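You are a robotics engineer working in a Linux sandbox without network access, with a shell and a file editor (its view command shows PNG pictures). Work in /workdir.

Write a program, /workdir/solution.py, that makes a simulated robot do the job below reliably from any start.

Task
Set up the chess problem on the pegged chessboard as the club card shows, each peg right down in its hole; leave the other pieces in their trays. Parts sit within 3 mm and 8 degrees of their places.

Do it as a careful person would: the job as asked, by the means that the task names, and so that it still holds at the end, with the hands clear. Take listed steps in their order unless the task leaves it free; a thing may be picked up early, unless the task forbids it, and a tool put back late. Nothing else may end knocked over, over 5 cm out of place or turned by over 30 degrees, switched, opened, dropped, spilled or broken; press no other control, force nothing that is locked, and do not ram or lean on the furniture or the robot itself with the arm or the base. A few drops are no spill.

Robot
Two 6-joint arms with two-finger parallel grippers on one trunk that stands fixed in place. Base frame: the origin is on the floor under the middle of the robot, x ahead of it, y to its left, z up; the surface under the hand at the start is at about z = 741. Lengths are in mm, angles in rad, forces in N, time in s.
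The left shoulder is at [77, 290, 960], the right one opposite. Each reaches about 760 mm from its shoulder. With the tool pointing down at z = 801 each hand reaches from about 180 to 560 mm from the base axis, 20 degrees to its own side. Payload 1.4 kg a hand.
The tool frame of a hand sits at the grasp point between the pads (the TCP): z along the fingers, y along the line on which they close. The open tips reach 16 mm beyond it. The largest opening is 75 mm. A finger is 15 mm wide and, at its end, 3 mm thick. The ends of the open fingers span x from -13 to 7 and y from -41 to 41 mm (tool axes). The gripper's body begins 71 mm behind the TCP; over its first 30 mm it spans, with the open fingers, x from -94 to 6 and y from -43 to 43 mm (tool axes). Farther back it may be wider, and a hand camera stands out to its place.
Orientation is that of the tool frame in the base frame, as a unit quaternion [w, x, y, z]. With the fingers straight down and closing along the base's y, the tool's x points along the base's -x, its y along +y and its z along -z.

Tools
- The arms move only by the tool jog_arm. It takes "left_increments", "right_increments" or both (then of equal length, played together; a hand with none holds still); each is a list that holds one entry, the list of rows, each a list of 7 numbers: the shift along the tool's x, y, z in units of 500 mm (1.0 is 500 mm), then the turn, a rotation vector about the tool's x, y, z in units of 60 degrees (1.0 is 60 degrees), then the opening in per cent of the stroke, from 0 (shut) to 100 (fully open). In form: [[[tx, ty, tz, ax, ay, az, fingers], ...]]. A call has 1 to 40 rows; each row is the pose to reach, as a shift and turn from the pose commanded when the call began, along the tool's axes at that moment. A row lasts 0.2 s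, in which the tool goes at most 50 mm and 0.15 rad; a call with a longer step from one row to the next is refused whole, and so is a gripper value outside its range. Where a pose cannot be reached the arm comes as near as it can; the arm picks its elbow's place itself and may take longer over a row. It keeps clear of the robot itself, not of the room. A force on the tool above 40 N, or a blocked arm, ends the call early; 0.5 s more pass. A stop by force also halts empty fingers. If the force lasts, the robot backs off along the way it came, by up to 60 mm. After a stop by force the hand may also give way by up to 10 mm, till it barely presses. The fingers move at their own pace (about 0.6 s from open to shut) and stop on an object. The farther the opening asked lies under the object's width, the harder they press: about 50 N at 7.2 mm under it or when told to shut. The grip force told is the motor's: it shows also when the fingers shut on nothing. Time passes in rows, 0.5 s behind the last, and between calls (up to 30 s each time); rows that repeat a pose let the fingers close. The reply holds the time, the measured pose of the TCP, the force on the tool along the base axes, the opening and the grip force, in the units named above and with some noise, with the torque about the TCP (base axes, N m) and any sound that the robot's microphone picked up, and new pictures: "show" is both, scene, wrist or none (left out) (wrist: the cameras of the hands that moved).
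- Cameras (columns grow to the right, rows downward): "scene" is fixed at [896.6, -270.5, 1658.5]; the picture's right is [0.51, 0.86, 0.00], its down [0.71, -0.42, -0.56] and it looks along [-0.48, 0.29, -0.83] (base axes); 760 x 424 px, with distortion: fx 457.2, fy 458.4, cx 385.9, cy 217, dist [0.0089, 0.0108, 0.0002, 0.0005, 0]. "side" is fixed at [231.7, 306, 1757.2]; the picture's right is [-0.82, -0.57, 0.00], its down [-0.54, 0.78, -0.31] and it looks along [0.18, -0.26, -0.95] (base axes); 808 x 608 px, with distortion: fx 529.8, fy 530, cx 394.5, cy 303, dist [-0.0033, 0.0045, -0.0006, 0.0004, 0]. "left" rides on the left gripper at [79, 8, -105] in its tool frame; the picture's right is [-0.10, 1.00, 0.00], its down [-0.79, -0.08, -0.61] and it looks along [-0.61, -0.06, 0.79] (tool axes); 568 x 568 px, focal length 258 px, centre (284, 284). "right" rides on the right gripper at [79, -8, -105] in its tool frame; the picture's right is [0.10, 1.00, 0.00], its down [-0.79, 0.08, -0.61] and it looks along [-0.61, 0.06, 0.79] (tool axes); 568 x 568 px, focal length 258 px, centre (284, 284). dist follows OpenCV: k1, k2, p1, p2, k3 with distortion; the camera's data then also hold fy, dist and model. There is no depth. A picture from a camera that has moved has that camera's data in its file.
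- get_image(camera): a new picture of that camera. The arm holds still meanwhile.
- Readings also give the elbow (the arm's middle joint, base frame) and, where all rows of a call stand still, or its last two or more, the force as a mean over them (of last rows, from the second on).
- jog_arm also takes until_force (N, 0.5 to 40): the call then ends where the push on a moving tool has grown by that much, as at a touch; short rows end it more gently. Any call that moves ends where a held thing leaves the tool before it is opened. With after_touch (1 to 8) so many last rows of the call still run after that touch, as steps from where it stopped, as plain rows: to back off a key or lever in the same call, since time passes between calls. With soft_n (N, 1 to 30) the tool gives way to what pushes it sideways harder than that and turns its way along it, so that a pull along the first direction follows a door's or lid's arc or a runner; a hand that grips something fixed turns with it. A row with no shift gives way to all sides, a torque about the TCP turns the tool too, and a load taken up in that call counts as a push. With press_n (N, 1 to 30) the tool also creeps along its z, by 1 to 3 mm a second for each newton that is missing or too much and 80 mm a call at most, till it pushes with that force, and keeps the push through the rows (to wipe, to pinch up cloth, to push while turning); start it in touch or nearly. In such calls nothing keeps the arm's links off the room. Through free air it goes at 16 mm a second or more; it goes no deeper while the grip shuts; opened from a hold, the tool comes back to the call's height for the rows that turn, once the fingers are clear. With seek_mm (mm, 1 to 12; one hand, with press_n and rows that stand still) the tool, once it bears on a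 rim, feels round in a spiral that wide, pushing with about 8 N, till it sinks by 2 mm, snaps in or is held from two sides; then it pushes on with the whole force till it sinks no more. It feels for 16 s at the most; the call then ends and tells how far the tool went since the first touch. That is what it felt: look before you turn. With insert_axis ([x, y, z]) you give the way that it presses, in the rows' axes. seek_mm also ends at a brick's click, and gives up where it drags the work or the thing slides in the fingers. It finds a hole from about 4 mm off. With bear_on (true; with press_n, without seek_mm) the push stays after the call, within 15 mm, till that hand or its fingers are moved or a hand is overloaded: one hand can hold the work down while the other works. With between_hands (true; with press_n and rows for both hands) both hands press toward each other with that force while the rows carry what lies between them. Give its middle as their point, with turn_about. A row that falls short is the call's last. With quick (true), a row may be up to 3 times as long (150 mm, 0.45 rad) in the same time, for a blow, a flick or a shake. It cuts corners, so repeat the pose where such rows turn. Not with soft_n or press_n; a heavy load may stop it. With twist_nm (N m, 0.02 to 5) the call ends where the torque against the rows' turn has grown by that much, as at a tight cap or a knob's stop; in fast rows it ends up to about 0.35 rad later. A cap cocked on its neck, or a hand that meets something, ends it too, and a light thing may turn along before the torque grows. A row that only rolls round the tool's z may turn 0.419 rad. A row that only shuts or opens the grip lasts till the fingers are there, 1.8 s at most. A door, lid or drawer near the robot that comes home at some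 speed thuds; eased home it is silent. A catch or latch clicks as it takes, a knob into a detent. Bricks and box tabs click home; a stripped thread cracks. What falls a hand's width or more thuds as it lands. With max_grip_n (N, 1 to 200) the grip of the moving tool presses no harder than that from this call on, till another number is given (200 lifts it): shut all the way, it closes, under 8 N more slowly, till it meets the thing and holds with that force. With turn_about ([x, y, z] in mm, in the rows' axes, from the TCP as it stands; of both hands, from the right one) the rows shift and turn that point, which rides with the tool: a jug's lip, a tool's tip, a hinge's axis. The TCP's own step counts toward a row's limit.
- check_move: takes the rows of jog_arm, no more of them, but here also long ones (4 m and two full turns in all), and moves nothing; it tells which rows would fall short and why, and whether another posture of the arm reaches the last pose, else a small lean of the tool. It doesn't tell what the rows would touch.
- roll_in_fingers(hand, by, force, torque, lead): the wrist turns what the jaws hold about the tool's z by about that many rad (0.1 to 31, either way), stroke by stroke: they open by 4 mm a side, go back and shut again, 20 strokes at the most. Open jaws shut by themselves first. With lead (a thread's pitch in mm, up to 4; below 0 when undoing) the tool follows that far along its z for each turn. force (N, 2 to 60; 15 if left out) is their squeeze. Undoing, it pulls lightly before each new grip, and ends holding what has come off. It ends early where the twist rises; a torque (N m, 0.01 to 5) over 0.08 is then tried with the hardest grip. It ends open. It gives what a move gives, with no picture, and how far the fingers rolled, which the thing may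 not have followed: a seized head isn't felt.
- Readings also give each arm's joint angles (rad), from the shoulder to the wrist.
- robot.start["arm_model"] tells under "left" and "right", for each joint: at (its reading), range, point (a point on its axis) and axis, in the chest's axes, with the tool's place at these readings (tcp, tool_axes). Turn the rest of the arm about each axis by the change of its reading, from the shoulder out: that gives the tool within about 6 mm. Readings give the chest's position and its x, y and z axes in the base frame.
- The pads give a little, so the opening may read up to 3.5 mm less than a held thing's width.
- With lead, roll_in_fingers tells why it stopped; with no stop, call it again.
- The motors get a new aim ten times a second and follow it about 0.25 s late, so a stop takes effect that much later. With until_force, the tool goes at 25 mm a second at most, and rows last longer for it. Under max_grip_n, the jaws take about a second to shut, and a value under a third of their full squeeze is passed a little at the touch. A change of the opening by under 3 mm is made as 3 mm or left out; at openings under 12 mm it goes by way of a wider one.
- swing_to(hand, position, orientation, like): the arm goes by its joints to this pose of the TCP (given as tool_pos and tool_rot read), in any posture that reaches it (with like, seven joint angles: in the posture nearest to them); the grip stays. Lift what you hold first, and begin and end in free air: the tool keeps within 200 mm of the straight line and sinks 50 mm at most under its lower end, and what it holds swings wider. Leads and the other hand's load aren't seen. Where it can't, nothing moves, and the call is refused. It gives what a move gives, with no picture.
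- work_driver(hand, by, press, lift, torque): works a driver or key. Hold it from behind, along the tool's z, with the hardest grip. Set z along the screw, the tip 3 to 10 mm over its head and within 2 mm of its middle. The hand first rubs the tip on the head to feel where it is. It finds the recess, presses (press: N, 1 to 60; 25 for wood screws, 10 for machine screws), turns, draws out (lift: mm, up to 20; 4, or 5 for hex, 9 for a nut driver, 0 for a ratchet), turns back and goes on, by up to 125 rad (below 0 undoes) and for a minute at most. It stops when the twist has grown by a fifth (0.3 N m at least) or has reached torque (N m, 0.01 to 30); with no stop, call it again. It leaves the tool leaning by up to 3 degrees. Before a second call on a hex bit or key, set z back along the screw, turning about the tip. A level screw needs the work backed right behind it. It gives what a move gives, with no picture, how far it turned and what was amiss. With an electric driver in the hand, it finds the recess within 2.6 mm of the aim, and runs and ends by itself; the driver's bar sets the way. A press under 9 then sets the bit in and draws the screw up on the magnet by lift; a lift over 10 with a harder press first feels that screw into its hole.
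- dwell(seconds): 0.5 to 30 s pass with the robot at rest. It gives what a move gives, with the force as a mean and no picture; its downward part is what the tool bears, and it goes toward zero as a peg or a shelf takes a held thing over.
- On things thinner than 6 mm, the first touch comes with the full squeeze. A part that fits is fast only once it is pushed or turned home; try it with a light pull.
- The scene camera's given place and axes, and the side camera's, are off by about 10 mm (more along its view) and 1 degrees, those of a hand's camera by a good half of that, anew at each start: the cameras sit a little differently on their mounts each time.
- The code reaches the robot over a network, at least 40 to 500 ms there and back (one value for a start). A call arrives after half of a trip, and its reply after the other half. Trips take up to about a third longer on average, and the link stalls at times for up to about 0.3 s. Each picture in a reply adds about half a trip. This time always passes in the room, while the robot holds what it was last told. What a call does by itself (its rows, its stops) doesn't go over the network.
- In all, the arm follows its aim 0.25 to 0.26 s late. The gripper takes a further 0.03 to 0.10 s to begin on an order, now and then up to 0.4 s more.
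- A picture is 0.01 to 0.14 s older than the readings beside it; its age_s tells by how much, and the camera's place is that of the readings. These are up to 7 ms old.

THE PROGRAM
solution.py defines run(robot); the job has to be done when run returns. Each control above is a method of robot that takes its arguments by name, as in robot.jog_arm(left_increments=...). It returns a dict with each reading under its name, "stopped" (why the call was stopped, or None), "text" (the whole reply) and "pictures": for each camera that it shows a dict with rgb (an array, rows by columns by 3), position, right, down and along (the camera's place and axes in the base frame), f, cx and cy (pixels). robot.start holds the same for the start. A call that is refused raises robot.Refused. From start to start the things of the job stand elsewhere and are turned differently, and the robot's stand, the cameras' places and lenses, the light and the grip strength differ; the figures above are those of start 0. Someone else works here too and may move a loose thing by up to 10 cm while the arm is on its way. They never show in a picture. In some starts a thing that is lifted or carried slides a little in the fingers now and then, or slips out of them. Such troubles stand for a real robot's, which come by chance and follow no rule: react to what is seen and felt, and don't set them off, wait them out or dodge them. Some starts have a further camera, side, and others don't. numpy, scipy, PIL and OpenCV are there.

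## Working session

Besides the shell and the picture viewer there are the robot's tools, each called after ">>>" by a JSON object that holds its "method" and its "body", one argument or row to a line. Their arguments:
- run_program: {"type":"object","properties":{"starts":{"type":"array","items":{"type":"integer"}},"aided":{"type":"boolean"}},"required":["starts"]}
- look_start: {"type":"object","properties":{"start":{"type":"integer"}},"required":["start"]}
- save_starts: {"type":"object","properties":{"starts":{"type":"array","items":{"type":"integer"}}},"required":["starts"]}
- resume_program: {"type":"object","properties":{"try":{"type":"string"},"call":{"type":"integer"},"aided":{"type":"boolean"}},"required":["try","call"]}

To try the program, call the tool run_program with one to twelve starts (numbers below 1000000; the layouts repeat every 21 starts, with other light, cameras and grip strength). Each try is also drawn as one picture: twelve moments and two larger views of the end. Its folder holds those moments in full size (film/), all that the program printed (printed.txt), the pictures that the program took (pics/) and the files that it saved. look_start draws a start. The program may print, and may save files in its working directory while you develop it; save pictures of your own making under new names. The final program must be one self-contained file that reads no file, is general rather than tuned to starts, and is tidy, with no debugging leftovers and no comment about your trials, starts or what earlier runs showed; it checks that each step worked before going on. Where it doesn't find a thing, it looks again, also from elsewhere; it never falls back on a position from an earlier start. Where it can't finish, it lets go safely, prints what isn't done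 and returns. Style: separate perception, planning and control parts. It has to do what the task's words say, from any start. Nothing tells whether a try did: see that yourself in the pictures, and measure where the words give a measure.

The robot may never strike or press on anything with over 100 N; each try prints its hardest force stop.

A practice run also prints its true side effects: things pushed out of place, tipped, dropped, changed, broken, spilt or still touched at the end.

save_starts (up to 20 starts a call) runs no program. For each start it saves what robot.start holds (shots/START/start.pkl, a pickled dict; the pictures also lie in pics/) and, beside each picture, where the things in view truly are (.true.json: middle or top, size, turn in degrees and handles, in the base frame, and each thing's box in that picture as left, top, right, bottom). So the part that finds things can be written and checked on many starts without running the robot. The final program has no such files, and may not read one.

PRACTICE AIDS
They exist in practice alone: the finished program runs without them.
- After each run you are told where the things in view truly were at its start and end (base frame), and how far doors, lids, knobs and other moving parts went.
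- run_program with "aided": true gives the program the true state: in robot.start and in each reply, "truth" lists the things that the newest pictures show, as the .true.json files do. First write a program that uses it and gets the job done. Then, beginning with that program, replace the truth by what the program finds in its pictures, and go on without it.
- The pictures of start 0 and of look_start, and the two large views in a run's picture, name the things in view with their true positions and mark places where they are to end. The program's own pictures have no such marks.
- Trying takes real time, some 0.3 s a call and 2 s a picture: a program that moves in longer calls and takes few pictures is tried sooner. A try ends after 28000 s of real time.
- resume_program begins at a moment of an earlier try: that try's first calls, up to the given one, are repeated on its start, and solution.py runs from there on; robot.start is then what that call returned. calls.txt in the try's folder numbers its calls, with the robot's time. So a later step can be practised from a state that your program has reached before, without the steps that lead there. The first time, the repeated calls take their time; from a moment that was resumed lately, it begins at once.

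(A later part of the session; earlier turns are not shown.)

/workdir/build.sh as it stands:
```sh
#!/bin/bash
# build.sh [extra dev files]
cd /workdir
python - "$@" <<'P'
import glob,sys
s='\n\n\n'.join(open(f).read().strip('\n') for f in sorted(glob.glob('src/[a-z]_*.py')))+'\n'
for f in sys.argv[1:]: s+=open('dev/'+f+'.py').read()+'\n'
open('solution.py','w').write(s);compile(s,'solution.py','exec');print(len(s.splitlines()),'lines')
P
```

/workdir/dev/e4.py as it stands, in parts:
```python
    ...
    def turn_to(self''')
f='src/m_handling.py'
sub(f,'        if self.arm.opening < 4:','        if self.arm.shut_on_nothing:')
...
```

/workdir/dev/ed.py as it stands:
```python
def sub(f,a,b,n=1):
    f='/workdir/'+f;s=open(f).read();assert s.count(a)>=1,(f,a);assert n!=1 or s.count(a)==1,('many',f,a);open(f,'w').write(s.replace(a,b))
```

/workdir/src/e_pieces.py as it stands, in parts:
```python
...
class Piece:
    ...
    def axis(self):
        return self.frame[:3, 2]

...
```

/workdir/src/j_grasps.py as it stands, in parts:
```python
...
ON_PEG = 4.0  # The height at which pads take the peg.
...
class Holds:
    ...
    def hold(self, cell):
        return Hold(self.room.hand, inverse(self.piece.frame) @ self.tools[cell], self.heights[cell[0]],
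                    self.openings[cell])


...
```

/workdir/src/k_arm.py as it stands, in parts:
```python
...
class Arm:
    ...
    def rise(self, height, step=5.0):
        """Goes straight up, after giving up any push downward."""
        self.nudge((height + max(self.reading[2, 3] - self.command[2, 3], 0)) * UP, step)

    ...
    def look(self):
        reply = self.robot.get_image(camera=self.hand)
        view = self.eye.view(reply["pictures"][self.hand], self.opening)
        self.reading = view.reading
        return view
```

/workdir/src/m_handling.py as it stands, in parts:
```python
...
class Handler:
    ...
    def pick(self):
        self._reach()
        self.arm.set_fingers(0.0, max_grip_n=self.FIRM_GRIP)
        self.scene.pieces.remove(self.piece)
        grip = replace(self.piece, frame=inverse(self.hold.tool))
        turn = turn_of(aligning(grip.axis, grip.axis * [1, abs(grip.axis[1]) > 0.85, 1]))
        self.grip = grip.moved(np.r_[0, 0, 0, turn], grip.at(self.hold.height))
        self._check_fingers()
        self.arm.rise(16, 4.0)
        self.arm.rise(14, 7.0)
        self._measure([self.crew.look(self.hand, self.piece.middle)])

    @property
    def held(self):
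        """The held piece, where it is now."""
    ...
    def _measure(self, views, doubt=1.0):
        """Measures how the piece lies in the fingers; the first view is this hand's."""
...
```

```bash
cd /workdir/dev; export OMP_NUM_THREADS=1 OPENBLAS_NUM_THREADS=1; cat fit.py; cat lib.py; cd ..; ./build.sh hook trace; cd dev; python fit.py 025_start30 260 264 110
```

```text
"fit.py run first last [half]: crops of the fits"
from lib import *
run=sys.argv[1];R=records(run);V={v.n:v for v in views_of(R)};best={}
for r in R:
    if r['kind']=='fit' and int(sys.argv[2])<=r['call']<=int(sys.argv[3]) and r['agree']>best.get(r['call'],{'agree':-9})['agree']:best[r['call']]=r
a=[];b=[]
for r in best.values():
    p=Piece(r['piece'][0],SHAPES[r['piece'][1]],r['piece'][2])
    for n in r['views']:
        im=crop(V[n],p.middle,half=float(sys.argv[4]) if len(sys.argv)>4 else 42,size=210);cv2.putText(im,f"{n}{V[n].hand[0]} {r['agree']:.2f}",(3,14),0,.5,(255,255,0),1);a.append(im);b.append(crop(V[n],p.middle,[p],half=float(sys.argv[4]) if len(sys.argv)>4 else 42,size=210))
a,b=a[:7],b[:7];save('fit.png',grid(a+b,len(a)))
import glob,pickle,time,sys,os
for _f in sorted(glob.glob('/workdir/src/[a-z]_*.py')): exec(compile(open(_f).read(),_f,'exec'))
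from common import load,truth,save,grid
np.set_printoptions(precision=2,suppress=True,linewidth=200)
def rd(l,h):
    T=tool_at(h,np.delete(np.array(l[h+'_joint angles'],float),2));T[:3,3]=l[h+'_tool_pos'];return T
def mkview(l,h,mount=None,err=None):
    p=l['pictures'][h];T=rd(l,h)
    if mount is None: mount=inverse(T)@pose(rotation(turn_of(np.array([p['right'],p['down'],p['along']]).T)),p['position'])
    return View(p,h,T,l[h+'_grip_width'],T if err is None else err.true_pose(T),mount)
def records(run):
    out=[]
    with open(f'/workdir/runs/{run}/log.pk','rb') as f:
        while True:
            try: out.append(pickle.load(f))
            except (EOFError,pickle.UnpicklingError): return out
def views_of(R):
    V=[]
    for r in R:
        if r['kind']=='view':
            v=View(dict(rgb=r['rgb'],f=r['f'],cx=r['rgb'].shape[1]/2,cy=r['rgb'].shape[0]/2),r['hand'],r['reading'],r['opening'],r['tool'],r['mount'])
            if r.get('mask') is not None:v.unmasked=np.unpackbits(r['mask']).reshape(v.rgb.shape[:2])
            v.tag=r['tag'];v.n=r['n'];v.located=r['located'];v.truth=r['truth'];V.append(v)
    return V
def scene_of(R):
    r=[r for r in R if r['kind']=='scene'][0];S=Scene();S.board=Board(r['board']);S.trays=sorted([Tray(f) for f in r['trays']],key=lambda t:t.frame[1,3]);return S
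def true_frame(t): return pose(about(UP, t['yaw'] * DEG), [*t['centre'][:2], t['foot_top_z'][0]])
def furniture_truth(R):
    T={}
    for r in R:
        for t in (r.get('reply') or {}).get('truth') or []:
            if 'chessboard' in t['name'] or 'chessmen' in t['name']:T.setdefault(t['name'],t)
    return T
def to_world(scene,T,centre):
    names = [n for n in ('pegged chessboard', 'white chessmen tray', 'black chessmen tray') if n in T]
    n = min(names, key=lambda n: norm(np.subtract(T[n]['centre'], centre)))
    F = scene.board.frame if 'board' in n else scene.trays['white' in n].frame
    return out_of(F @ inverse(true_frame(T[n])), centre)
def gam(im,g=.7): return (255*(np.clip(im,0,255)/255)**g).astype('u1')
def crop(v,c,pieces=(),half=45,size=200,ev=None):
    u=v.project(c);h=half*v.focal/max(into(v.camera,c)[2],30);z=size/2/h;M=np.array([[z,0,size/2-z*u[0]],[0,z,size/2-z*u[1]]])
    src=gam(v.rgb) if ev is None else np.dstack([(127+127*v.evidence[ev]).astype('u1')]*3)
    im=cv2.warpAffine(src,M,(size,size),flags=cv2.INTER_CUBIC)
    for p in pieces:
        for a in v.project(p.outline(v)[0])*z+M[:,2]:cv2.circle(im,tuple(a.round().astype(int).tolist()),0,(0,255,0) if ev is None else (255,0,0),-1)
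    return im
class _NoRobot:
    class Refused(Exception):pass
def state(path):
    st=pickle.load(open('/workdir/runs/'+path+'.pk','rb'));c=Crew.__new__(Crew);S=c.scene=Scene()
    S.board=Board(st['board']);S.trays=[Tray(f) for f in st['trays']];S.pieces=[Piece(a,SHAPES[k],f) for a,k,f in st['pieces']];c.arms={};S.problem=st['extra']['problem'];S.failed_poses=st['extra'].get('failed',[])
    for h,d in st['arms'].items():
        a=c.arms[h]=Arm.__new__(Arm);a.robot=_NoRobot();a.hand=h
        a.command,a.aim,a.reading,a.opening=d['command'],d['aim'],d['reading'],d['opening']
        e=a.eye=Eye.__new__(Eye);e.hand=h;e.mount=d['mount'];e.given_mount=d['given'];e.errors=ArmErrors(h);vars(e.errors).update(d['err'])
    return c,st
3024 lines
```

View /workdir/v/fit.png

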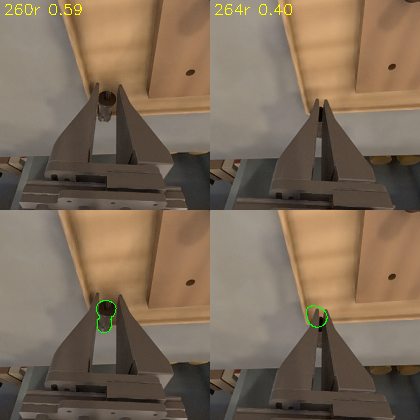

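```bash
cd /workdir/dev; python - <<'E'
from ed import sub
sub('src/m_handling.py','''        self.arm.rise(14, 7.0)
        self._measure([self.crew.look(self.hand, self.piece.middle)])
''','''        self.arm.rise(14, 7.0)
        hidden_by_fingers = self.hold.height == ON_PEG and self.grip.axis[0] < 0
        if not hidden_by_fingers:
            self._measure([self.crew.look(self.hand, self.piece.middle)])
''')
E
cd ..; ./build.sh hook trace; cat src/k_arm.py src/l_crew.py
```

```text
3026 lines
# ======================================================================================
# Control: one arm.
# ======================================================================================

class Setback(Exception):
    """A step didn't work; the scene has to be looked at again."""


class Arm:
    """Moves a hand to true poses, closing the loop on its readings, and takes its pictures."""

    MOST_PUSH = 10.0

    def __init__(self, robot, hand):
        self.robot, self.hand = robot, hand
        self._take_in(robot.start)
        self.command, self.aim = self.reading, FULL_OPENING
        picture = (robot.start if hand in robot.start["pictures"] else robot.get_image(camera=hand))["pictures"][hand]
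        self.eye = Eye(hand, picture, self.reading)

    def _take_in(self, reply):
        joints = np.delete(np.array(reply[f"{self.hand}_joint angles"], float), 2)
        self.reading = pose(tool_at(self.hand, joints)[:3, :3], reply[f"{self.hand}_tool_pos"])
        self.opening = float(reply[f"{self.hand}_grip_width"])
        self.force = np.array(reply.get(f"{self.hand}_mean force", reply[f"{self.hand}_contact_force"]), float)

    @property
    def tool(self):
        return self.eye.errors.true_pose(self.reading)

    @property
    def shut_on_nothing(self):
        return self.opening < 2

    def turn_to(self, tool):
        return norm(twist_between(self.tool, tool)[3:])

    def resists(self, way):
        """Tells if something pushes back against a direction by more than the joints' friction does."""
        return -self.force @ unit(way) > self.MOST_PUSH

    def _play(self, commands, **options):
        """Runs through commanded poses, a row each; returns the last reply."""
        for begin in range(0, len(commands), 40):
            batch = unstretched(self.hand, np.array(commands[begin:begin + 40]))
            steps = inverse(self.command) @ batch
            rows = np.c_[steps[:, :3, 3] / 500, turn_of(steps) / (60 * DEG),
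                         np.full(len(steps), np.clip(100 * self.aim / FULL_OPENING, 0, 100))]
            try:
                reply = self.robot.jog_arm(**{f"{self.hand}_increments": [rows.tolist()]}, **options)
            except self.robot.Refused as refusal:
                raise Setback(f"the {self.hand} arm refused a move: {refusal}") from None
            self._take_in(reply)
            self.command = batch[-1]
            if reply["stopped"] or "would meet" in reply["text"] or norm(self.command[:3, 3] - self.reading[:3, 3]) > 40:
                self._take_in(self.robot.dwell(seconds=1.0))
                self.command = self.reading
                raise Setback(f"the {self.hand} arm stopped short ({reply['stopped'] or 'out of reach'})")
        return reply

    def follow(self, tools, step=30.0):
        """Goes through true tool poses, at most a step (mm) a row."""
        sag = np.clip(self.command[2, 3] - self.reading[2, 3], 0, 15) * UP
        fine = [self.command]
        for reading in self.eye.errors.reading_for(np.array(tools)):
            fine.extend(straight(fine[-1], shifted(reading, sag), step / 5, 0.025))
        commands = [self.command]
        for here, following in zip(fine, fine[1:]):
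            twist = twist_between(commands[-1], following)
            if norm(twist[:3]) > step or norm(twist[3:]) > 0.125:
                commands.append(here)
        self._play(commands[1:] + fine[-1:] * 3)

    def nudge(self, shift, step=3.0, turn=(0, 0, 0)):
        """Shifts and turns the commanded pose, which keeps its lead over sag and friction."""
        commands = list(straight(self.command, twisted(self.command, np.r_[shift, turn]), step, 0.05))
        self._play(commands + commands[-1:])

    def rise(self, height, step=5.0):
        """Goes straight up, after giving up any push downward."""
        self.nudge((height + max(self.reading[2, 3] - self.command[2, 3], 0)) * UP, step)

    def glide(self, tool, step=6.0):
        """Goes straight to a true pose nearby."""
        twist = twist_between(self.reading, self.eye.errors.reading_for(tool))
        self.nudge(twist[:3], step, twist[3:] * (norm(twist[3:]) > 1.0 * DEG))

    def settle(self, place, point=(0, 0, 0), tolerance=(0.7, 0.7, 1.5), tries=5):
        """Brings a point of the tool to a true place against sag and friction, but no farther down
        than onto what lies beneath."""
        landed = False
        for _ in range(tries):
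            if self.resists(-UP) and not landed:
                landed = True
                self.rise(0)
            miss = place - out_of(self.tool, point)
            if landed:
                miss[2] = max(miss[2], 0)
            if norm(miss / tolerance) < 1:
                break
            self.nudge(0.9 * miss * (np.abs(miss) > 0.4 * np.array(tolerance)))

    def set_fingers(self, opening, **options):
        self.aim = opening
        self._play([self.command] * 3, **options)

    def look(self):
        reply = self.robot.get_image(camera=self.hand)
        view = self.eye.view(reply["pictures"][self.hand], self.opening)
        self.reading = view.reading
        return view
# ======================================================================================
# Control: looking around.
# ======================================================================================

class Crew:
    """Both arms in their scene: moves them through free air and has them look at things."""

    def __init__(self, robot):
        self.scene = Scene()
        self.arms = {hand: Arm(robot, hand) for hand in HANDS}
        self.surprises = 0  # How often the board or a tray wasn't seen where it was expected.

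    @property
    def confused(self):
        return self.surprises >= 4

    def room(self, hand):
        return Room(self.scene, self.arms[hand].eye, self.arms[OTHER[hand]].tool)

    def travel(self, hand, tool, opening=FULL_OPENING, margin=25.0, load=None):
        """Takes a hand to a pose through free air, with an opening or with a load."""
        arm = self.arms[hand]
        if load is None:
            balls = hand_balls(hand, arm.opening, opening)
        else:
            balls = np.vstack([hand_balls(hand, arm.opening), load])
        room = self.room(hand)
        way = plan_way(room, arm.tool, room.within_reach(tool), balls, margin)
        if way is None:
            raise Setback(f"there is no free way for the {hand} arm")
        if load is None:
            if arm.aim != opening and way[0, 2, 3] > arm.tool[2, 3] + margin / 2:
                arm.follow(way[:1], 15.0)
            arm.aim = opening
        arm.follow(way)

    def park(self, hand):
        """Takes an empty hand out of the way; where that is blocked, it first edges into the open."""
        arm, place = self.arms[hand], parked(self.scene, hand)
        for tries_left in (3, 2, 1, 0):
            try:
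                if norm(arm.tool[:3, 3] - place[:3, 3]) > 40:
                    self.travel(hand, place)
                return
            except Setback:
                if not tries_left:
                    raise
                arm.nudge(way_out(self.room(hand), arm.tool, hand_balls(hand, arm.opening)), 6.0)

    def hand_for(self, spot):
        """The hand that is nearer to a spot; the other one makes way."""
        hand = min(HANDS, key=lambda hand: norm(spot - shoulder(hand)))
        self.park(OTHER[hand])
        return hand

    def look(self, hand, point):
        """A new view whose pose is corrected by the landmarks near a point."""
        arm, other = self.arms[hand], self.arms[OTHER[hand]]
        view = arm.look()
        view.block(placed(other.tool, hand_balls(other.hand, other.opening), 2.0))
        expected, landmarks = view.tool, self.scene.landmarks_near(point)
        arm.eye.locate(view, landmarks)
        self.surprises += is_missing(view, landmarks[0]) or norm((view.tool - expected)[:3, 3]) > 18
        return view

    def look_at(self, hand, target, distance, turn, elevation):
        """A view of a target, from a direction turned aside from the arm's own."""
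        heading = bearing(target - shoulder(hand)) + turn
        tool = best_viewpoint(self.room(hand), target, distance, heading, elevation, self.arms[hand].tool)
        if tool is None:
            raise Setback(f"the {hand} arm has no place to look from")
        self.travel(hand, tool)
        return self.look(hand, target)

    def _get_bearings(self, hand, least):
        """Looks over the table, at least so many times, till the camera's mount and the board are found."""
        arm, views = self.arms[hand], []
        self.park(OTHER[hand])
        for tool in overviews(hand):
            self.travel(hand, tool)
            views.append(arm.look())
            mount = measure_mount(views) if len(views) >= least else None
            if mount is None:
                continue
            arm.eye.mount = mount
            for view in views:
                view.mount = mount
            seen = [frame for frame in map(Board.search, views) if frame is not None]
            if len(seen) >= 2:
                self.scene.board = self.scene.board or Board(set_level(seen[-1]))
                return [view for view in views if arm.eye.locate_afresh(view, self.scene.board)]
        raise Setback(f"the {hand} camera doesn't find the board")

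    def find_furniture(self, looks):
        """Finds the board and the trays, with all that was known of them and of the arms' errors forgotten."""
        self.scene.forget()
        for arm in self.arms.values():
            arm.eye.errors = ArmErrors(arm.hand)
        views = [view for hand in HANDS for view in self._get_bearings(hand, looks)]
        self.scene.trays = Tray.search(views, self.scene.board)
        if len(self.scene.trays) < 2:
            raise Setback("a tray isn't found")

    def check_tray(self, tray):
        """Measures where a tray stands beside the board, as a slight push moves it."""
        hand, views = self.hand_for(tray.frame[:3, 3]), []
        for tool in overviews(hand)[1:3]:
            self.travel(hand, tool)
            views.append(self.arms[hand].look())
        views = [view for view in views if self.arms[hand].eye.locate(view, [self.scene.board])]
        self.surprises += not self.scene.refit_tray(views, tray)

    def read_card(self):
        """Looks at the card from one place after another till its diagram is clear."""
        card = Card(self.scene.board)
        for number, (distance, turn, hand) in enumerate(itertools.product((390, 460), (0, 14, -14), HANDS[::-1])):
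            self.park(OTHER[hand])
            card.take_in(self.look_at(hand, card.middle + 50 * EY, distance, turn * DEG, 28 * DEG))
            problem = card.read(1.25 - 0.02 * number) if number else None
            if problem:
                return problem
        raise Setback("the card can't be read")

    def survey(self, frame, afresh=False, turn=40 * DEG):
        """Searches the table round a frame's origin for the lost pieces or, afresh, for any."""
        hand = self.hand_for(frame[:3, 3])
        corners = out_of(frame, rectangle(np.array([0, -15]), np.array([50, 55]), RACK_TOP))
        views = [self.look_at(hand, corner, 275, side * turn, 60 * DEG) for side in (-1, 1) for corner in corners[::-side]]
        spots = out_of(frame, lattice(np.arange(-215, 216, 3), np.arange(-230, 165, 3)))
        self.scene.search([view for view in views if view.located], spots, afresh)

    def examine(self, piece, turns=(-42, 42), radius=120):
        """Has a close look at a piece's place: measures the piece, checks its neighbours and
        searches there for what is lost."""
        spot = level(piece.middle) + (TABLE + 20) * UP
        hand = self.hand_for(spot)
        views = [self.look_at(hand, spot, 230, turn * DEG, 58 * DEG) for turn in turns]
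        if not any(view.located for view in views):
            self.surprises += 1
            raise Setback(f"nothing round the {piece} is where it was")
        self.scene.lose_vanished(views, spot)
        if piece in self.scene.pieces:
            self.scene.refit(views, piece)
        spots = lattice(*[np.arange(-radius, radius + 1, 3)] * 2)
        self.scene.search(views, spot + spots[norm(spots) < radius])

    def inspect_board(self):
        """Looks over the board and gives up each piece that isn't right down in its hole any more."""
        middle, views = out_of(self.scene.board.frame, BOARD_TOP * UP), []
        for hand in HANDS:
            self.park(OTHER[hand])
            views += [self.look_at(hand, middle + [ahead, 50 * SIDE[hand], 0], 240, turn * SIDE[hand] * DEG, 45 * DEG)
                      for ahead, turn in ((-60, 30), (60, 30), (60, -35), (-60, -35))]
        for hole, piece in itertools.product(map(self.scene.board.hole, SQUARES), list(self.scene.pieces)):
            if piece.sits_in(hole):
                showing = [view for view in views if view.shows(piece.at([PEG_LENGTH, piece.shape.length])).all()]
                showing.sort(key=lambda view: norm(view.eye - hole) / norm(level(unit(view.eye - hole))))
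                self.scene.check_seat(showing[:3] or views, piece, hole)
```

>>> {"method": "run_program", "body": {
  "starts": [6,13,16,40,39,31,29,21,26,38],
  "aided": true
}}

```text
start 6: the program ran to its end; ended at 1119 s after 592 calls; force stops 0; side effects: none; picture: runs/026_start6/film.png
truly, at the start (base frame, mm): pegged chessboard middle [539.0, 88.0, 748.0], turned -90.0 degrees; white pegged king middle [510.0, 412.0, 779.0], turned -94.0 degrees; white pegged pawn middle [475.0, 499.0, 762.0], turned 62.0 degrees; white pegged knight middle [533.0, 306.0, 750.0], turned 95.0 degrees; white pegged queen middle [667.0, 303.0, 751.0], turned 121.0 degrees; black pegged pawn middle [410.0, -125.0, 762.0], turned 178.0 degrees; black pegged rook middle [437.0, -339.0, 751.0], turned 74.0 degrees; black pegged king middle [613.0, -230.0, 751.0], turned -3.0 degrees; black pegged pawn middle [525.0, -349.0, 762.0], turned -43.0 degrees; black pegged queen middle [465.0, -226.0, 774.0], turned -94.0 degrees; black chessmen tray middle [530.0, -231.0, 746.0], turned -94.0 degrees; black pegged knight middle [530.0, -291.0, 769.0], turned -94.0 degrees; white pegged rook middle [515.0, 472.0, 767.0], turned -94.0 degrees; white chessmen tray middle [575.0, 407.0, 746.0], turned -94.0 degrees; white pegged bishop middle [585.0, 467.0, 771.0], turned -94.0 degrees
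truly, at the end (base frame, mm): pegged chessboard middle [539.0, 88.0, 748.0], turned -90.0 degrees; white pegged king middle [434.0, 13.0, 784.0], turned -149.0 degrees; white pegged pawn middle [465.0, 13.0, 769.0], turned 0.0 degrees; white pegged knight middle [585.0, -16.0, 774.0], turned 71.0 degrees; white pegged queen middle [554.0, 104.0, 779.0], turned 14.0 degrees; black pegged pawn middle [615.0, -16.0, 769.0], turned 165.0 degrees; black pegged rook middle [644.0, 74.0, 772.0], turned 111.0 degrees; black pegged king middle [644.0, -17.0, 784.0], turned 103.0 degrees; black pegged pawn middle [614.0, 13.0, 769.0], turned -26.0 degrees; black pegged queen middle [465.0, -226.0, 774.0], turned -94.0 degrees; black pegged knight middle [530.0, -291.0, 769.0], turned -94.0 degrees; sandwich press switch middle [406.0, -632.0, 925.0], turned to -7.0 degrees (shut -7.0, open 7.0); white pegged rook middle [515.0, 472.0, 767.0], turned -94.0 degrees; black chessmen tray middle [530.0, -231.0, 746.0], turned -94.0 degrees; white chessmen tray middle [575.0, 407.0, 746.0], turned -94.0 degrees; white pegged bishop middle [585.0, 467.0, 771.0], turned -94.0 degrees
truly, parts that move: sandwich press switch turns from -7 (shut) to 7 (open) degrees: -7 at the start, -7 to -7 on the way, -7 at the end
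The problem is set up.
stock h8: H h7: H e8: T H g7: H h6: Tp H d5: T H g2: H g1: H inspect cpu 250

start 13: the program ran to its end; ended at 2310 s after 1120 calls; force stops 0; side effects: none; picture: runs/026_start13/film.png
truly, at the start (base frame, mm): pegged chessboard middle [563.0, -57.0, 745.0], turned -102.0 degrees; white pegged king middle [465.0, 182.0, 747.0], turned -133.0 degrees; white pegged pawn middle [471.0, 270.0, 747.0], turned 70.0 degrees; white pegged knight middle [558.0, 140.0, 746.0], turned -72.0 degrees; white pegged queen middle [694.0, 179.0, 748.0], turned -25.0 degrees; black pegged pawn middle [447.0, -500.0, 758.0], turned -23.0 degrees; black pegged rook middle [409.0, -477.0, 750.0], turned -74.0 degrees; black pegged king middle [630.0, -448.0, 747.0], turned 21.0 degrees; black pegged pawn middle [539.0, -507.0, 758.0], turned 137.0 degrees; black pegged queen middle [486.0, -385.0, 771.0], turned -94.0 degrees; white pegged rook middle [538.0, 313.0, 764.0], turned -94.0 degrees; black chessmen tray middle [551.0, -390.0, 742.0], turned -94.0 degrees; black player clock key middle [171.0, 701.0, 780.0], slid to -0.0 (shut 0.0, open 3.0); black pegged knight middle [552.0, -450.0, 765.0], turned -94.0 degrees; clock reset key middle [116.0, 705.0, 777.0], slid to -0.0 (shut 0.0, open 3.0); white pegged bishop middle [608.0, 308.0, 767.0], turned -94.0 degrees
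truly, at the end (base frame, mm): pegged chessboard middle [563.0, -57.0, 745.0], turned -102.0 degrees; white pegged king middle [444.0, -108.0, 780.0], turned 178.0 degrees; white pegged pawn middle [473.0, -115.0, 765.0], turned -3.0 degrees; white pegged knight middle [584.0, -169.0, 770.0], turned 111.0 degrees; white pegged queen middle [580.0, -46.0, 776.0], turned -27.0 degrees; black pegged pawn middle [620.0, -147.0, 765.0], turned -9.0 degrees; black pegged rook middle [662.0, -95.0, 769.0], turned 94.0 degrees; black pegged king middle [643.0, -183.0, 780.0], turned 111.0 degrees; black pegged pawn middle [613.0, -176.0, 765.0], turned 150.0 degrees; black pegged queen middle [486.0, -385.0, 771.0], turned -94.0 degrees; white pegged rook middle [538.0, 313.0, 764.0], turned -94.0 degrees; black chessmen tray middle [551.0, -390.0, 742.0], turned -94.0 degrees; white pegged bishop middle [608.0, 308.0, 767.0], turned -94.0 degrees; black pegged knight middle [552.0, -450.0, 765.0], turned -94.0 degrees; white chessmen tray middle [599.0, 249.0, 742.0], turned -94.0 degrees; black player clock key middle [171.0, 701.0, 780.0], slid to -0.0 (shut 0.0, open 3.0)
truly, parts that move: black player clock key slides from 0 (shut) to 3 (open) mm: -0 at the start, -0 to -0 on the way, -0 at the end; clock reset key slides from 0 (shut) to 3 (open) mm: -0 at the start, -0 to -0 on the way, -0 at the end; sandwich press switch turns from -7 (shut) to 7 (open) degrees: -7 at the start, -7 to -7 on the way, -7 at the end
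Looking again, as the white king isn't found.
Looking again, as the white king isn't found.
The problem is set up.
stock e8: H h8: T H h7: H g7: H h6: S S S S S S d5: T H g2: T H g1: T ! ! stock inspect h6: T H g1: H inspect cpu 612

start 16: the program ran to its end; ended at 2520 s after 1299 calls; force stops 0; side effects: none; picture: runs/026_start16/film.png
truly, at the start (base frame, mm): pegged chessboard middle [574.0, 77.0, 754.0], turned -89.0 degrees; white pegged king middle [406.0, 472.0, 757.0], turned -47.0 degrees; white pegged pawn middle [435.0, 370.0, 768.0], turned 69.0 degrees; white pegged knight middle [605.0, 356.0, 756.0], turned 29.0 degrees; white pegged queen middle [521.0, 278.0, 757.0], turned -104.0 degrees; black pegged pawn middle [430.0, -345.0, 768.0], turned -36.0 degrees; black pegged rook middle [465.0, -153.0, 757.0], turned 87.0 degrees; black pegged king middle [532.0, -154.0, 757.0], turned -89.0 degrees; black pegged pawn middle [563.0, -435.0, 751.0], turned 1.0 degrees; sandwich press switch middle [496.0, -667.0, 931.0], turned to -7.0 degrees (shut -7.0, open 7.0); empty can middle [20.0, -641.0, 961.0], turned -177.0 degrees; black pegged queen middle [506.0, -257.0, 780.0], turned -87.0 degrees; black pegged knight middle [579.0, -313.0, 775.0], turned -87.0 degrees; empty can middle [-65.0, -646.0, 961.0], turned -177.0 degrees; black chessmen tray middle [571.0, -254.0, 752.0], turned -87.0 degrees; white pegged rook middle [471.0, 442.0, 773.0], turned -87.0 degrees
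truly, at the end (base frame, mm): pegged chessboard middle [574.0, 77.0, 754.0], turned -89.0 degrees; white pegged king middle [470.0, 0.0, 790.0], turned -73.0 degrees; white pegged pawn middle [500.0, 1.0, 775.0], turned 26.0 degrees; white pegged knight middle [620.0, -28.0, 780.0], turned 117.0 degrees; white pegged queen middle [589.0, 92.0, 785.0], turned 39.0 degrees; black pegged pawn middle [651.0, -27.0, 775.0], turned -24.0 degrees; black pegged rook middle [680.0, 63.0, 778.0], turned 39.0 degrees; black pegged king middle [681.0, -27.0, 790.0], turned 138.0 degrees; black pegged pawn middle [650.0, 3.0, 775.0], turned 62.0 degrees; white pegged rook middle [471.0, 442.0, 773.0], turned -87.0 degrees; black pegged queen middle [506.0, -257.0, 780.0], turned -87.0 degrees; white chessmen tray middle [539.0, 386.0, 752.0], turned -87.0 degrees; white pegged bishop middle [541.0, 446.0, 777.0], turned -87.0 degrees; black pegged knight middle [579.0, -313.0, 775.0], turned -87.0 degrees; black chessmen tray middle [571.0, -254.0, 752.0], turned -87.0 degrees; sandwich press switch middle [496.0, -667.0, 931.0], turned to -7.0 degrees (shut -7.0, open 7.0)
truly, parts that move: sandwich press switch turns from -7 (shut) to 7 (open) degrees: -7 at the start, -7 to -7 on the way, -7 at the end
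Looking again, as the black rook isn't found.
Looking again, as the black rook isn't found.
Looking again, as the black rook isn't found.
Looking again, as the black pawn can't be set in as it is held.
Looking again, as things round the white queen aren't where they were.
Looking again, as the white queen can't be set in as it is held.
Looking again, as there is no free way for the left arm.
Looking again, as there is no free way for the left arm.
Looking again, as the black rook isn't seen in the fingers.
The problem is set up.
stock h8: Tp T H h7: H e8: ! ! ! g7: Tp H miss miss miss ! H miss h6: T H d5: T H ! H miss miss miss ! H g2: H g1: H ! H ! H stock inspect e8: H ! H inspect cpu 546

start 40: the program ran to its end; ended at 1283 s after 702 calls; force stops 0; side effects: none; picture: runs/026_start40/film.png
truly, at the start (base frame, mm): pegged chessboard middle [585.0, 133.0, 745.0], turned -94.0 degrees; white pegged king middle [468.0, 423.0, 747.0], turned -34.0 degrees; white pegged pawn middle [457.0, 475.0, 747.0], turned 106.0 degrees; white pegged knight middle [669.0, 493.0, 746.0], turned -19.0 degrees; white pegged queen middle [558.0, 341.0, 748.0], turned -73.0 degrees; black pegged pawn middle [494.0, -74.0, 758.0], turned -89.0 degrees; black pegged rook middle [426.0, -311.0, 752.0], turned -4.0 degrees; black pegged king middle [547.0, -292.0, 747.0], turned -102.0 degrees; black pegged pawn middle [535.0, -23.0, 742.0], turned 178.0 degrees; sandwich press switch middle [452.0, -596.0, 922.0], turned to -7.0 degrees (shut -7.0, open 7.0); white pegged rook middle [524.0, 511.0, 764.0], turned -92.0 degrees; empty can middle [-21.0, -529.0, 951.0], turned 178.0 degrees; black pegged queen middle [498.0, -189.0, 771.0], turned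 -92.0 degrees; black pegged knight middle [565.0, -251.0, 765.0], turned -92.0 degrees; black player clock key middle [143.0, 885.0, 780.0], slid to -0.0 (shut 0.0, open 3.0); white pegged bishop middle [594.0, 508.0, 767.0], turned -92.0 degrees
truly, at the end (base frame, mm): pegged chessboard middle [585.0, 133.0, 745.0], turned -94.0 degrees; white pegged king middle [476.0, 65.0, 780.0], turned 95.0 degrees; white pegged pawn middle [506.0, 63.0, 765.0], turned -166.0 degrees; white pegged knight middle [623.0, 26.0, 770.0], turned 106.0 degrees; white pegged queen middle [602.0, 147.0, 776.0], turned 10.0 degrees; black pegged pawn middle [654.0, 24.0, 765.0], turned -67.0 degrees; black pegged rook middle [689.0, 112.0, 769.0], turned 63.0 degrees; black pegged king middle [684.0, 21.0, 780.0], turned 56.0 degrees; black pegged pawn middle [655.0, 54.0, 765.0], turned 99.0 degrees; sandwich press switch middle [452.0, -596.0, 922.0], turned to -7.0 degrees (shut -7.0, open 7.0); black pegged queen middle [498.0, -189.0, 771.0], turned -92.0 degrees; black pegged knight middle [565.0, -251.0, 765.0], turned -92.0 degrees; white pegged rook middle [524.0, 511.0, 764.0], turned -92.0 degrees; black chessmen tray middle [563.0, -191.0, 742.0], turned -92.0 degrees; empty can middle [-21.0, -529.0, 951.0], turned 178.0 degrees; white chessmen tray middle [587.0, 448.0, 742.0], turned -92.0 degrees
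truly, parts that move: sandwich press switch turns from -7 (shut) to 7 (open) degrees: -7 at the start, -7 to -7 on the way, -7 at the end; black player clock key slides from 0 (shut) to 3 (open) mm: -0 at the start, -0 to -0 on the way, -0 at the end
The problem is set up.
stock h8: Tp H e8: T H h7: H g7: Tp H h6: T H d5: T H g2: T H miss g1: H inspect cpu 387

start 39: the program ran to its end; ended at 1580 s after 701 calls; force stops 0; side effects: none; picture: runs/026_start39/film.png
truly, at the start (base frame, mm): pegged chessboard middle [577.0, 71.0, 760.0], turned -99.0 degrees; white pegged king middle [536.0, 382.0, 790.0], turned -93.0 degrees; white pegged pawn middle [467.0, 316.0, 762.0], turned 38.0 degrees; white pegged knight middle [663.0, 410.0, 761.0], turned 94.0 degrees; white pegged queen middle [565.0, 266.0, 763.0], turned -77.0 degrees; black pegged pawn middle [437.0, -361.0, 773.0], turned -88.0 degrees; black pegged rook middle [497.0, -317.0, 779.0], turned -93.0 degrees; black pegged king middle [531.0, -127.0, 765.0], turned -52.0 degrees; black pegged pawn middle [582.0, -372.0, 773.0], turned 38.0 degrees; sandwich press switch middle [447.0, -663.0, 936.0], turned to -7.0 degrees (shut -7.0, open 7.0); empty can middle [-24.0, -588.0, 966.0], turned 177.0 degrees; white pegged rook middle [540.0, 442.0, 779.0], turned -93.0 degrees; black pegged queen middle [500.0, -257.0, 786.0], turned -93.0 degrees; empty can middle [-109.0, -583.0, 966.0], turned 177.0 degrees; white pegged bishop middle [610.0, 438.0, 782.0], turned -93.0 degrees; white chessmen tray middle [601.0, 379.0, 757.0], turned -93.0 degrees
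truly, at the end (base frame, mm): pegged chessboard middle [577.0, 71.0, 760.0], turned -99.0 degrees; white pegged king middle [462.0, 13.0, 795.0], turned -138.0 degrees; white pegged pawn middle [491.0, 9.0, 780.0], turned -63.0 degrees; white pegged knight middle [605.0, -39.0, 785.0], turned 73.0 degrees; white pegged queen middle [594.0, 83.0, 791.0], turned -85.0 degrees; black pegged pawn middle [639.0, -15.0, 780.0], turned -53.0 degrees; black pegged rook middle [678.0, 40.0, 784.0], turned -46.0 degrees; black pegged king middle [665.0, -49.0, 795.0], turned 81.0 degrees; black pegged pawn middle [635.0, -44.0, 780.0], turned 77.0 degrees; black pegged queen middle [500.0, -257.0, 786.0], turned -93.0 degrees; white pegged rook middle [540.0, 442.0, 779.0], turned -93.0 degrees; black pegged knight middle [567.0, -321.0, 780.0], turned -93.0 degrees; black chessmen tray middle [565.0, -260.0, 757.0], turned -93.0 degrees; white chessmen tray middle [601.0, 379.0, 757.0], turned -93.0 degrees; sandwich press switch middle [447.0, -663.0, 936.0], turned to -7.0 degrees (shut -7.0, open 7.0); white pegged bishop middle [610.0, 438.0, 782.0], turned -93.0 degrees
truly, parts that move: sandwich press switch turns from -7 (shut) to 7 (open) degrees: -7 at the start, -7 to -7 on the way, -7 at the end
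Looking again, as the left arm stopped short (stopped in row 6 (left hand): the held thing left the tool; the commanded pose is now the measured one).
The problem is set up.
stock e8: H H h8: T H ! T H h7: H g7: H h6: T H d5: T H g2: T H g1: H inspect cpu 362

start 31: the program ran to its end; ended at 1089 s after 638 calls; force stops 0; side effects: none; picture: runs/026_start31/film.png
truly, at the start (base frame, mm): pegged chessboard middle [565.0, 89.0, 744.0], turned -84.0 degrees; white pegged king middle [482.0, 389.0, 774.0], turned -85.0 degrees; white pegged pawn middle [436.0, 440.0, 757.0], turned 148.0 degrees; white pegged knight middle [615.0, 326.0, 745.0], turned 39.0 degrees; white pegged queen middle [557.0, 335.0, 770.0], turned -85.0 degrees; black pegged pawn middle [509.0, -136.0, 757.0], turned 110.0 degrees; black pegged rook middle [487.0, -195.0, 747.0], turned 12.0 degrees; black pegged king middle [653.0, -241.0, 746.0], turned 1.0 degrees; black pegged pawn middle [642.0, -351.0, 757.0], turned -28.0 degrees; empty can middle [72.0, -654.0, 950.0], turned -175.0 degrees; sandwich press switch middle [549.0, -659.0, 920.0], turned to -7.0 degrees (shut -7.0, open 7.0); white pegged rook middle [476.0, 448.0, 763.0], turned -85.0 degrees; white chessmen tray middle [547.0, 395.0, 741.0], turned -85.0 degrees; empty can middle [-13.0, -662.0, 950.0], turned -175.0 degrees; black pegged queen middle [541.0, -249.0, 770.0], turned -85.0 degrees; white pegged bishop middle [546.0, 455.0, 766.0], turned -85.0 degrees
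truly, at the end (base frame, mm): pegged chessboard middle [565.0, 89.0, 744.0], turned -84.0 degrees; white pegged king middle [468.0, 4.0, 779.0], turned -130.0 degrees; white pegged pawn middle [498.0, 7.0, 764.0], turned 91.0 degrees; white pegged knight middle [620.0, -11.0, 769.0], turned 121.0 degrees; white pegged queen middle [579.0, 105.0, 775.0], turned -102.0 degrees; black pegged pawn middle [650.0, -8.0, 764.0], turned 122.0 degrees; black pegged rook middle [671.0, 85.0, 768.0], turned 99.0 degrees; black pegged king middle [680.0, -5.0, 779.0], turned 73.0 degrees; black pegged pawn middle [648.0, 22.0, 764.0], turned -66.0 degrees; white pegged rook middle [476.0, 448.0, 763.0], turned -85.0 degrees; black pegged queen middle [541.0, -249.0, 770.0], turned -85.0 degrees; white chessmen tray middle [547.0, 395.0, 741.0], turned -85.0 degrees; white pegged bishop middle [546.0, 455.0, 766.0], turned -85.0 degrees; black pegged knight middle [617.0, -302.0, 764.0], turned -85.0 degrees; black chessmen tray middle [606.0, -243.0, 741.0], turned -85.0 degrees; empty can middle [72.0, -654.0, 950.0], turned -175.0 degrees
truly, parts that move: sandwich press switch turns from -7 (shut) to 7 (open) degrees: -7 at the start, -7 to -7 on the way, -7 at the end
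The problem is set up.
stock h8: T H h7: H e8: T H g7: H h6: T H d5: H g2: H g1: H inspect cpu 320

start 29: the program ran to its end; ended at 232 s after 197 calls; force stops 0; side effects: none; picture: runs/026_start29/film.png
truly, at the start (base frame, mm): pegged chessboard middle [562.0, 47.0, 748.0], turned -83.0 degrees; white pegged king middle [477.0, 446.0, 751.0], turned 3.0 degrees; white pegged pawn middle [472.0, 375.0, 762.0], turned 152.0 degrees; white pegged knight middle [638.0, 368.0, 750.0], turned 37.0 degrees; white pegged queen middle [548.0, 282.0, 751.0], turned -88.0 degrees; black pegged pawn middle [430.0, -370.0, 762.0], turned 135.0 degrees; black pegged rook middle [470.0, -428.0, 746.0], turned -14.0 degrees; black pegged king middle [677.0, -224.0, 751.0], turned 163.0 degrees; black pegged pawn middle [523.0, -358.0, 762.0], turned 38.0 degrees; sandwich press switch middle [471.0, -666.0, 925.0], turned to -7.0 degrees (shut -7.0, open 7.0); empty can middle [-3.0, -608.0, 955.0], turned 179.0 degrees; white pegged rook middle [523.0, 442.0, 767.0], turned -91.0 degrees; empty can middle [-88.0, -607.0, 955.0], turned 179.0 degrees; black pegged queen middle [509.0, -258.0, 774.0], turned -91.0 degrees; white pegged bishop middle [593.0, 441.0, 771.0], turned -91.0 degrees; black pegged knight middle [578.0, -319.0, 769.0], turned -91.0 degrees
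truly, at the end (base frame, mm): pegged chessboard middle [562.0, 47.0, 748.0], turned -83.0 degrees; white pegged king middle [477.0, 446.0, 751.0], turned 3.0 degrees; white pegged pawn middle [472.0, 375.0, 762.0], turned 152.0 degrees; white pegged knight middle [638.0, 368.0, 750.0], turned 37.0 degrees; white pegged queen middle [548.0, 282.0, 751.0], turned -88.0 degrees; black pegged pawn middle [430.0, -370.0, 762.0], turned 135.0 degrees; black pegged rook middle [470.0, -428.0, 746.0], turned -14.0 degrees; black pegged king middle [677.0, -224.0, 751.0], turned 163.0 degrees; black pegged pawn middle [523.0, -358.0, 762.0], turned 38.0 degrees; black pegged queen middle [509.0, -258.0, 774.0], turned -91.0 degrees; white pegged rook middle [523.0, 442.0, 767.0], turned -91.0 degrees; black pegged knight middle [578.0, -319.0, 769.0], turned -91.0 degrees; black chessmen tray middle [574.0, -259.0, 746.0], turned -91.0 degrees; white chessmen tray middle [586.0, 381.0, 746.0], turned -91.0 degrees; white pegged bishop middle [593.0, 441.0, 771.0], turned -91.0 degrees; sandwich press switch middle [471.0, -666.0, 925.0], turned to -7.0 degrees (shut -7.0, open 7.0)
truly, parts that move: sandwich press switch turns from -7 (shut) to 7 (open) degrees: -7 at the start, -7 to -7 on the way, -7 at the end
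Looking again, as the left camera doesn't find the board.
Looking again, as the left camera doesn't find the board.
Starting over, as the left camera doesn't find the board.
Looking again, as the left camera doesn't find the board.
Looking again, as the left camera doesn't find the board.
Starting over, as the left camera doesn't find the board.
Looking again, as the left camera doesn't find the board.
Looking again, as the left camera doesn't find the board.
Starting over, as the left camera doesn't find the board.
Looking again, as the left camera doesn't find the board.
Looking again, as the left camera doesn't find the board.
Starting over, as the left camera doesn't find the board.
Not done: the board, the trays or the card couldn't be made out.
stock ! ! ! stock ! ! ! stock ! ! ! stock ! ! ! cpu 18

start 21: the program ran to its end; ended at 1210 s after 668 calls; force stops 0; side effects: none; picture: runs/026_start21/film.png
truly, at the start (base frame, mm): pegged chessboard middle [575.0, 14.0, 755.0], turned -97.0 degrees; white pegged king middle [462.0, 330.0, 758.0], turned 175.0 degrees; white pegged pawn middle [475.0, 387.0, 769.0], turned 138.0 degrees; white pegged knight middle [650.0, 414.0, 757.0], turned 12.0 degrees; white pegged queen middle [588.0, 237.0, 761.0], turned 168.0 degrees; black pegged pawn middle [417.0, -161.0, 769.0], turned -15.0 degrees; black pegged rook middle [460.0, -329.0, 774.0], turned -96.0 degrees; black pegged king middle [469.0, -370.0, 758.0], turned 86.0 degrees; black pegged pawn middle [479.0, -165.0, 769.0], turned 38.0 degrees; sandwich press switch middle [395.0, -673.0, 932.0], turned to -7.0 degrees (shut -7.0, open 7.0); white pegged rook middle [536.0, 427.0, 774.0], turned -96.0 degrees; white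 chessmen tray middle [595.0, 361.0, 753.0], turned -96.0 degrees; black pegged queen middle [466.0, -269.0, 781.0], turned -96.0 degrees; black pegged knight middle [529.0, -336.0, 776.0], turned -96.0 degrees; white pegged bishop middle [606.0, 420.0, 778.0], turned -96.0 degrees; empty can middle [-73.0, -577.0, 962.0], turned 174.0 degrees
truly, at the end (base frame, mm): pegged chessboard middle [575.0, 14.0, 755.0], turned -97.0 degrees; white pegged king middle [461.0, -47.0, 791.0], turned 8.0 degrees; white pegged pawn middle [491.0, -50.0, 776.0], turned 81.0 degrees; white pegged knight middle [606.0, -96.0, 781.0], turned 56.0 degrees; white pegged queen middle [592.0, 27.0, 787.0], turned 130.0 degrees; black pegged pawn middle [640.0, -70.0, 776.0], turned -24.0 degrees; black pegged rook middle [677.0, -14.0, 780.0], turned -59.0 degrees; black pegged king middle [666.0, -103.0, 791.0], turned 107.0 degrees; black pegged pawn middle [636.0, -99.0, 776.0], turned 23.0 degrees; black pegged queen middle [466.0, -269.0, 781.0], turned -96.0 degrees; black pegged knight middle [529.0, -336.0, 776.0], turned -96.0 degrees; white pegged rook middle [536.0, 427.0, 774.0], turned -96.0 degrees; black chessmen tray middle [531.0, -276.0, 753.0], turned -96.0 degrees; white chessmen tray middle [595.0, 361.0, 753.0], turned -96.0 degrees; white pegged bishop middle [606.0, 420.0, 778.0], turned -96.0 degrees; sandwich press switch middle [395.0, -673.0, 932.0], turned to -7.0 degrees (shut -7.0, open 7.0)
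truly, parts that move: sandwich press switch turns from -7 (shut) to 7 (open) degrees: -7 at the start, -7 to -7 on the way, -7 at the end
The problem is set up.
stock h8: T H e8: H h7: H g7: H h6: S T H d5: H g2: H miss g1: H inspect cpu 272

start 26: the program ran to its end; ended at 1558 s after 830 calls; force stops 0; side effects: none; picture: runs/026_start26/film.png
truly, at the start (base frame, mm): pegged chessboard middle [567.0, 154.0, 745.0], turned 173.0 degrees; white pegged king middle [456.0, 514.0, 750.0], turned 118.0 degrees; white pegged pawn middle [487.0, 460.0, 758.0], turned 69.0 degrees; white pegged knight middle [638.0, 532.0, 753.0], turned -112.0 degrees; white pegged queen middle [668.0, 445.0, 748.0], turned 170.0 degrees; black pegged pawn middle [442.0, -250.0, 758.0], turned 124.0 degrees; black pegged rook middle [468.0, -99.0, 748.0], turned 177.0 degrees; black pegged king middle [632.0, -170.0, 747.0], turned -38.0 degrees; black pegged pawn middle [562.0, -282.0, 758.0], turned 91.0 degrees; sandwich press switch middle [465.0, -578.0, 922.0], turned to -7.0 degrees (shut -7.0, open 7.0); empty can middle [-8.0, -514.0, 951.0], turned 178.0 degrees; white pegged rook middle [531.0, 530.0, 764.0], turned -92.0 degrees; black pegged queen middle [508.0, -170.0, 771.0], turned -92.0 degrees; sandwich press plate middle [571.0, -695.0, 987.0], turned to -0.0 degrees (shut 0.0, open 100.0); empty can middle [-93.0, -511.0, 951.0], turned 178.0 degrees; black pegged knight middle [576.0, -232.0, 765.0], turned -92.0 degrees
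truly, at the end (base frame, mm): pegged chessboard middle [567.0, 154.0, 745.0], turned 173.0 degrees; white pegged king middle [505.0, 267.0, 781.0], turned -24.0 degrees; white pegged pawn middle [501.0, 237.0, 766.0], turned -54.0 degrees; white pegged knight middle [457.0, 121.0, 770.0], turned 22.0 degrees; white pegged queen middle [580.0, 137.0, 776.0], turned 82.0 degrees; black pegged pawn middle [483.0, 88.0, 766.0], turned 159.0 degrees; black pegged rook middle [539.0, 51.0, 769.0], turned 95.0 degrees; black pegged king middle [450.0, 62.0, 781.0], turned 48.0 degrees; black pegged pawn middle [454.0, 92.0, 766.0], turned 100.0 degrees; sandwich press switch middle [465.0, -578.0, 922.0], turned to -7.0 degrees (shut -7.0, open 7.0); black pegged queen middle [508.0, -170.0, 771.0], turned -92.0 degrees; black pegged knight middle [576.0, -232.0, 765.0], turned -92.0 degrees; empty can middle [-8.0, -514.0, 951.0], turned 178.0 degrees; white pegged rook middle [531.0, 530.0, 764.0], turned -92.0 degrees; black chessmen tray middle [573.0, -172.0, 742.0], turned -92.0 degrees; white chessmen tray middle [594.0, 468.0, 742.0], turned -92.0 degrees
truly, parts that move: sandwich press switch turns from -7 (shut) to 7 (open) degrees: -7 at the start, -7 to -7 on the way, -7 at the end; sandwich press plate turns from 0 (shut) to 100 (open) degrees: -0 at the start, -0 to -0 on the way, -0 at the end
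Looking again, as things round the white knight aren't where they were.
Looking again, as things round the white knight aren't where they were.
Looking again, as things round the white knight aren't where they were.
Looking again, as things round the white knight aren't where they were.
Looking again, as things round the white knight aren't where they were.
Looking again, as the white knight isn't in the fingers.
The problem is set up.
stock d5: T H e8: T H g1: H g2: H g7: H h7: H h6: H ! H ! H ! H ! H ! S H ! h8: T H stock inspect h6: H inspect cpu 503

start 38: the program ran to its end; ended at 1152 s after 662 calls; force stops 0; side effects: none; picture: runs/026_start38/film.png
truly, at the start (base frame, mm): pegged chessboard middle [526.0, 165.0, 759.0], turned -78.0 degrees; white pegged king middle [394.0, 460.0, 762.0], turned -40.0 degrees; white pegged pawn middle [397.0, 530.0, 773.0], turned 134.0 degrees; white pegged knight middle [584.0, 480.0, 761.0], turned 10.0 degrees; white pegged queen middle [566.0, 556.0, 762.0], turned 32.0 degrees; black pegged pawn middle [442.0, -85.0, 773.0], turned -109.0 degrees; black pegged rook middle [463.0, -256.0, 762.0], turned -113.0 degrees; black pegged king middle [625.0, -216.0, 765.0], turned -58.0 degrees; black pegged pawn middle [629.0, -73.0, 773.0], turned -51.0 degrees; sandwich press switch middle [492.0, -559.0, 936.0], turned to -7.0 degrees (shut -7.0, open 7.0); white pegged rook middle [448.0, 549.0, 778.0], turned -86.0 degrees; empty can middle [15.0, -543.0, 966.0], turned -176.0 degrees; black pegged queen middle [495.0, -149.0, 785.0], turned -86.0 degrees; white pegged bishop middle [517.0, 554.0, 782.0], turned -86.0 degrees; black pegged knight middle [569.0, -204.0, 780.0],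 turned -86.0 degrees; white chessmen tray middle [516.0, 494.0, 757.0], turned -86.0 degrees
truly, at the end (base frame, mm): pegged chessboard middle [526.0, 165.0, 759.0], turned -78.0 degrees; white pegged king middle [439.0, 70.0, 795.0], turned 21.0 degrees; white pegged pawn middle [468.0, 76.0, 780.0], turned 67.0 degrees; white pegged knight middle [591.0, 71.0, 785.0], turned 73.0 degrees; white pegged queen middle [538.0, 183.0, 790.0], turned 29.0 degrees; black pegged pawn middle [615.0, 106.0, 780.0], turned -117.0 degrees; black pegged rook middle [632.0, 172.0, 783.0], turned 38.0 degrees; black pegged king middle [650.0, 83.0, 795.0], turned 22.0 degrees; black pegged pawn middle [621.0, 77.0, 780.0], turned -10.0 degrees; white pegged rook middle [447.0, 549.0, 778.0], turned -86.0 degrees; black pegged queen middle [495.0, -149.0, 785.0], turned -86.0 degrees; sandwich press switch middle [492.0, -559.0, 936.0], turned to -7.0 degrees (shut -7.0, open 7.0); white chessmen tray middle [516.0, 494.0, 757.0], turned -86.0 degrees; black pegged knight middle [569.0, -204.0, 780.0], turned -86.0 degrees; white pegged bishop middle [517.0, 554.0, 782.0], turned -86.0 degrees; empty can middle [15.0, -543.0, 966.0], turned -176.0 degrees
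truly, parts that move: sandwich press switch turns from -7 (shut) to 7 (open) degrees: -7 at the start, -7 to -7 on the way, -7 at the end
Looking again, as the fingers don't get down to the white queen.
The problem is set up.
stock h8: T H h7: H e8: T H g7: H h6: H d5: H ! T H g2: H g1: T H inspect cpu 298
```

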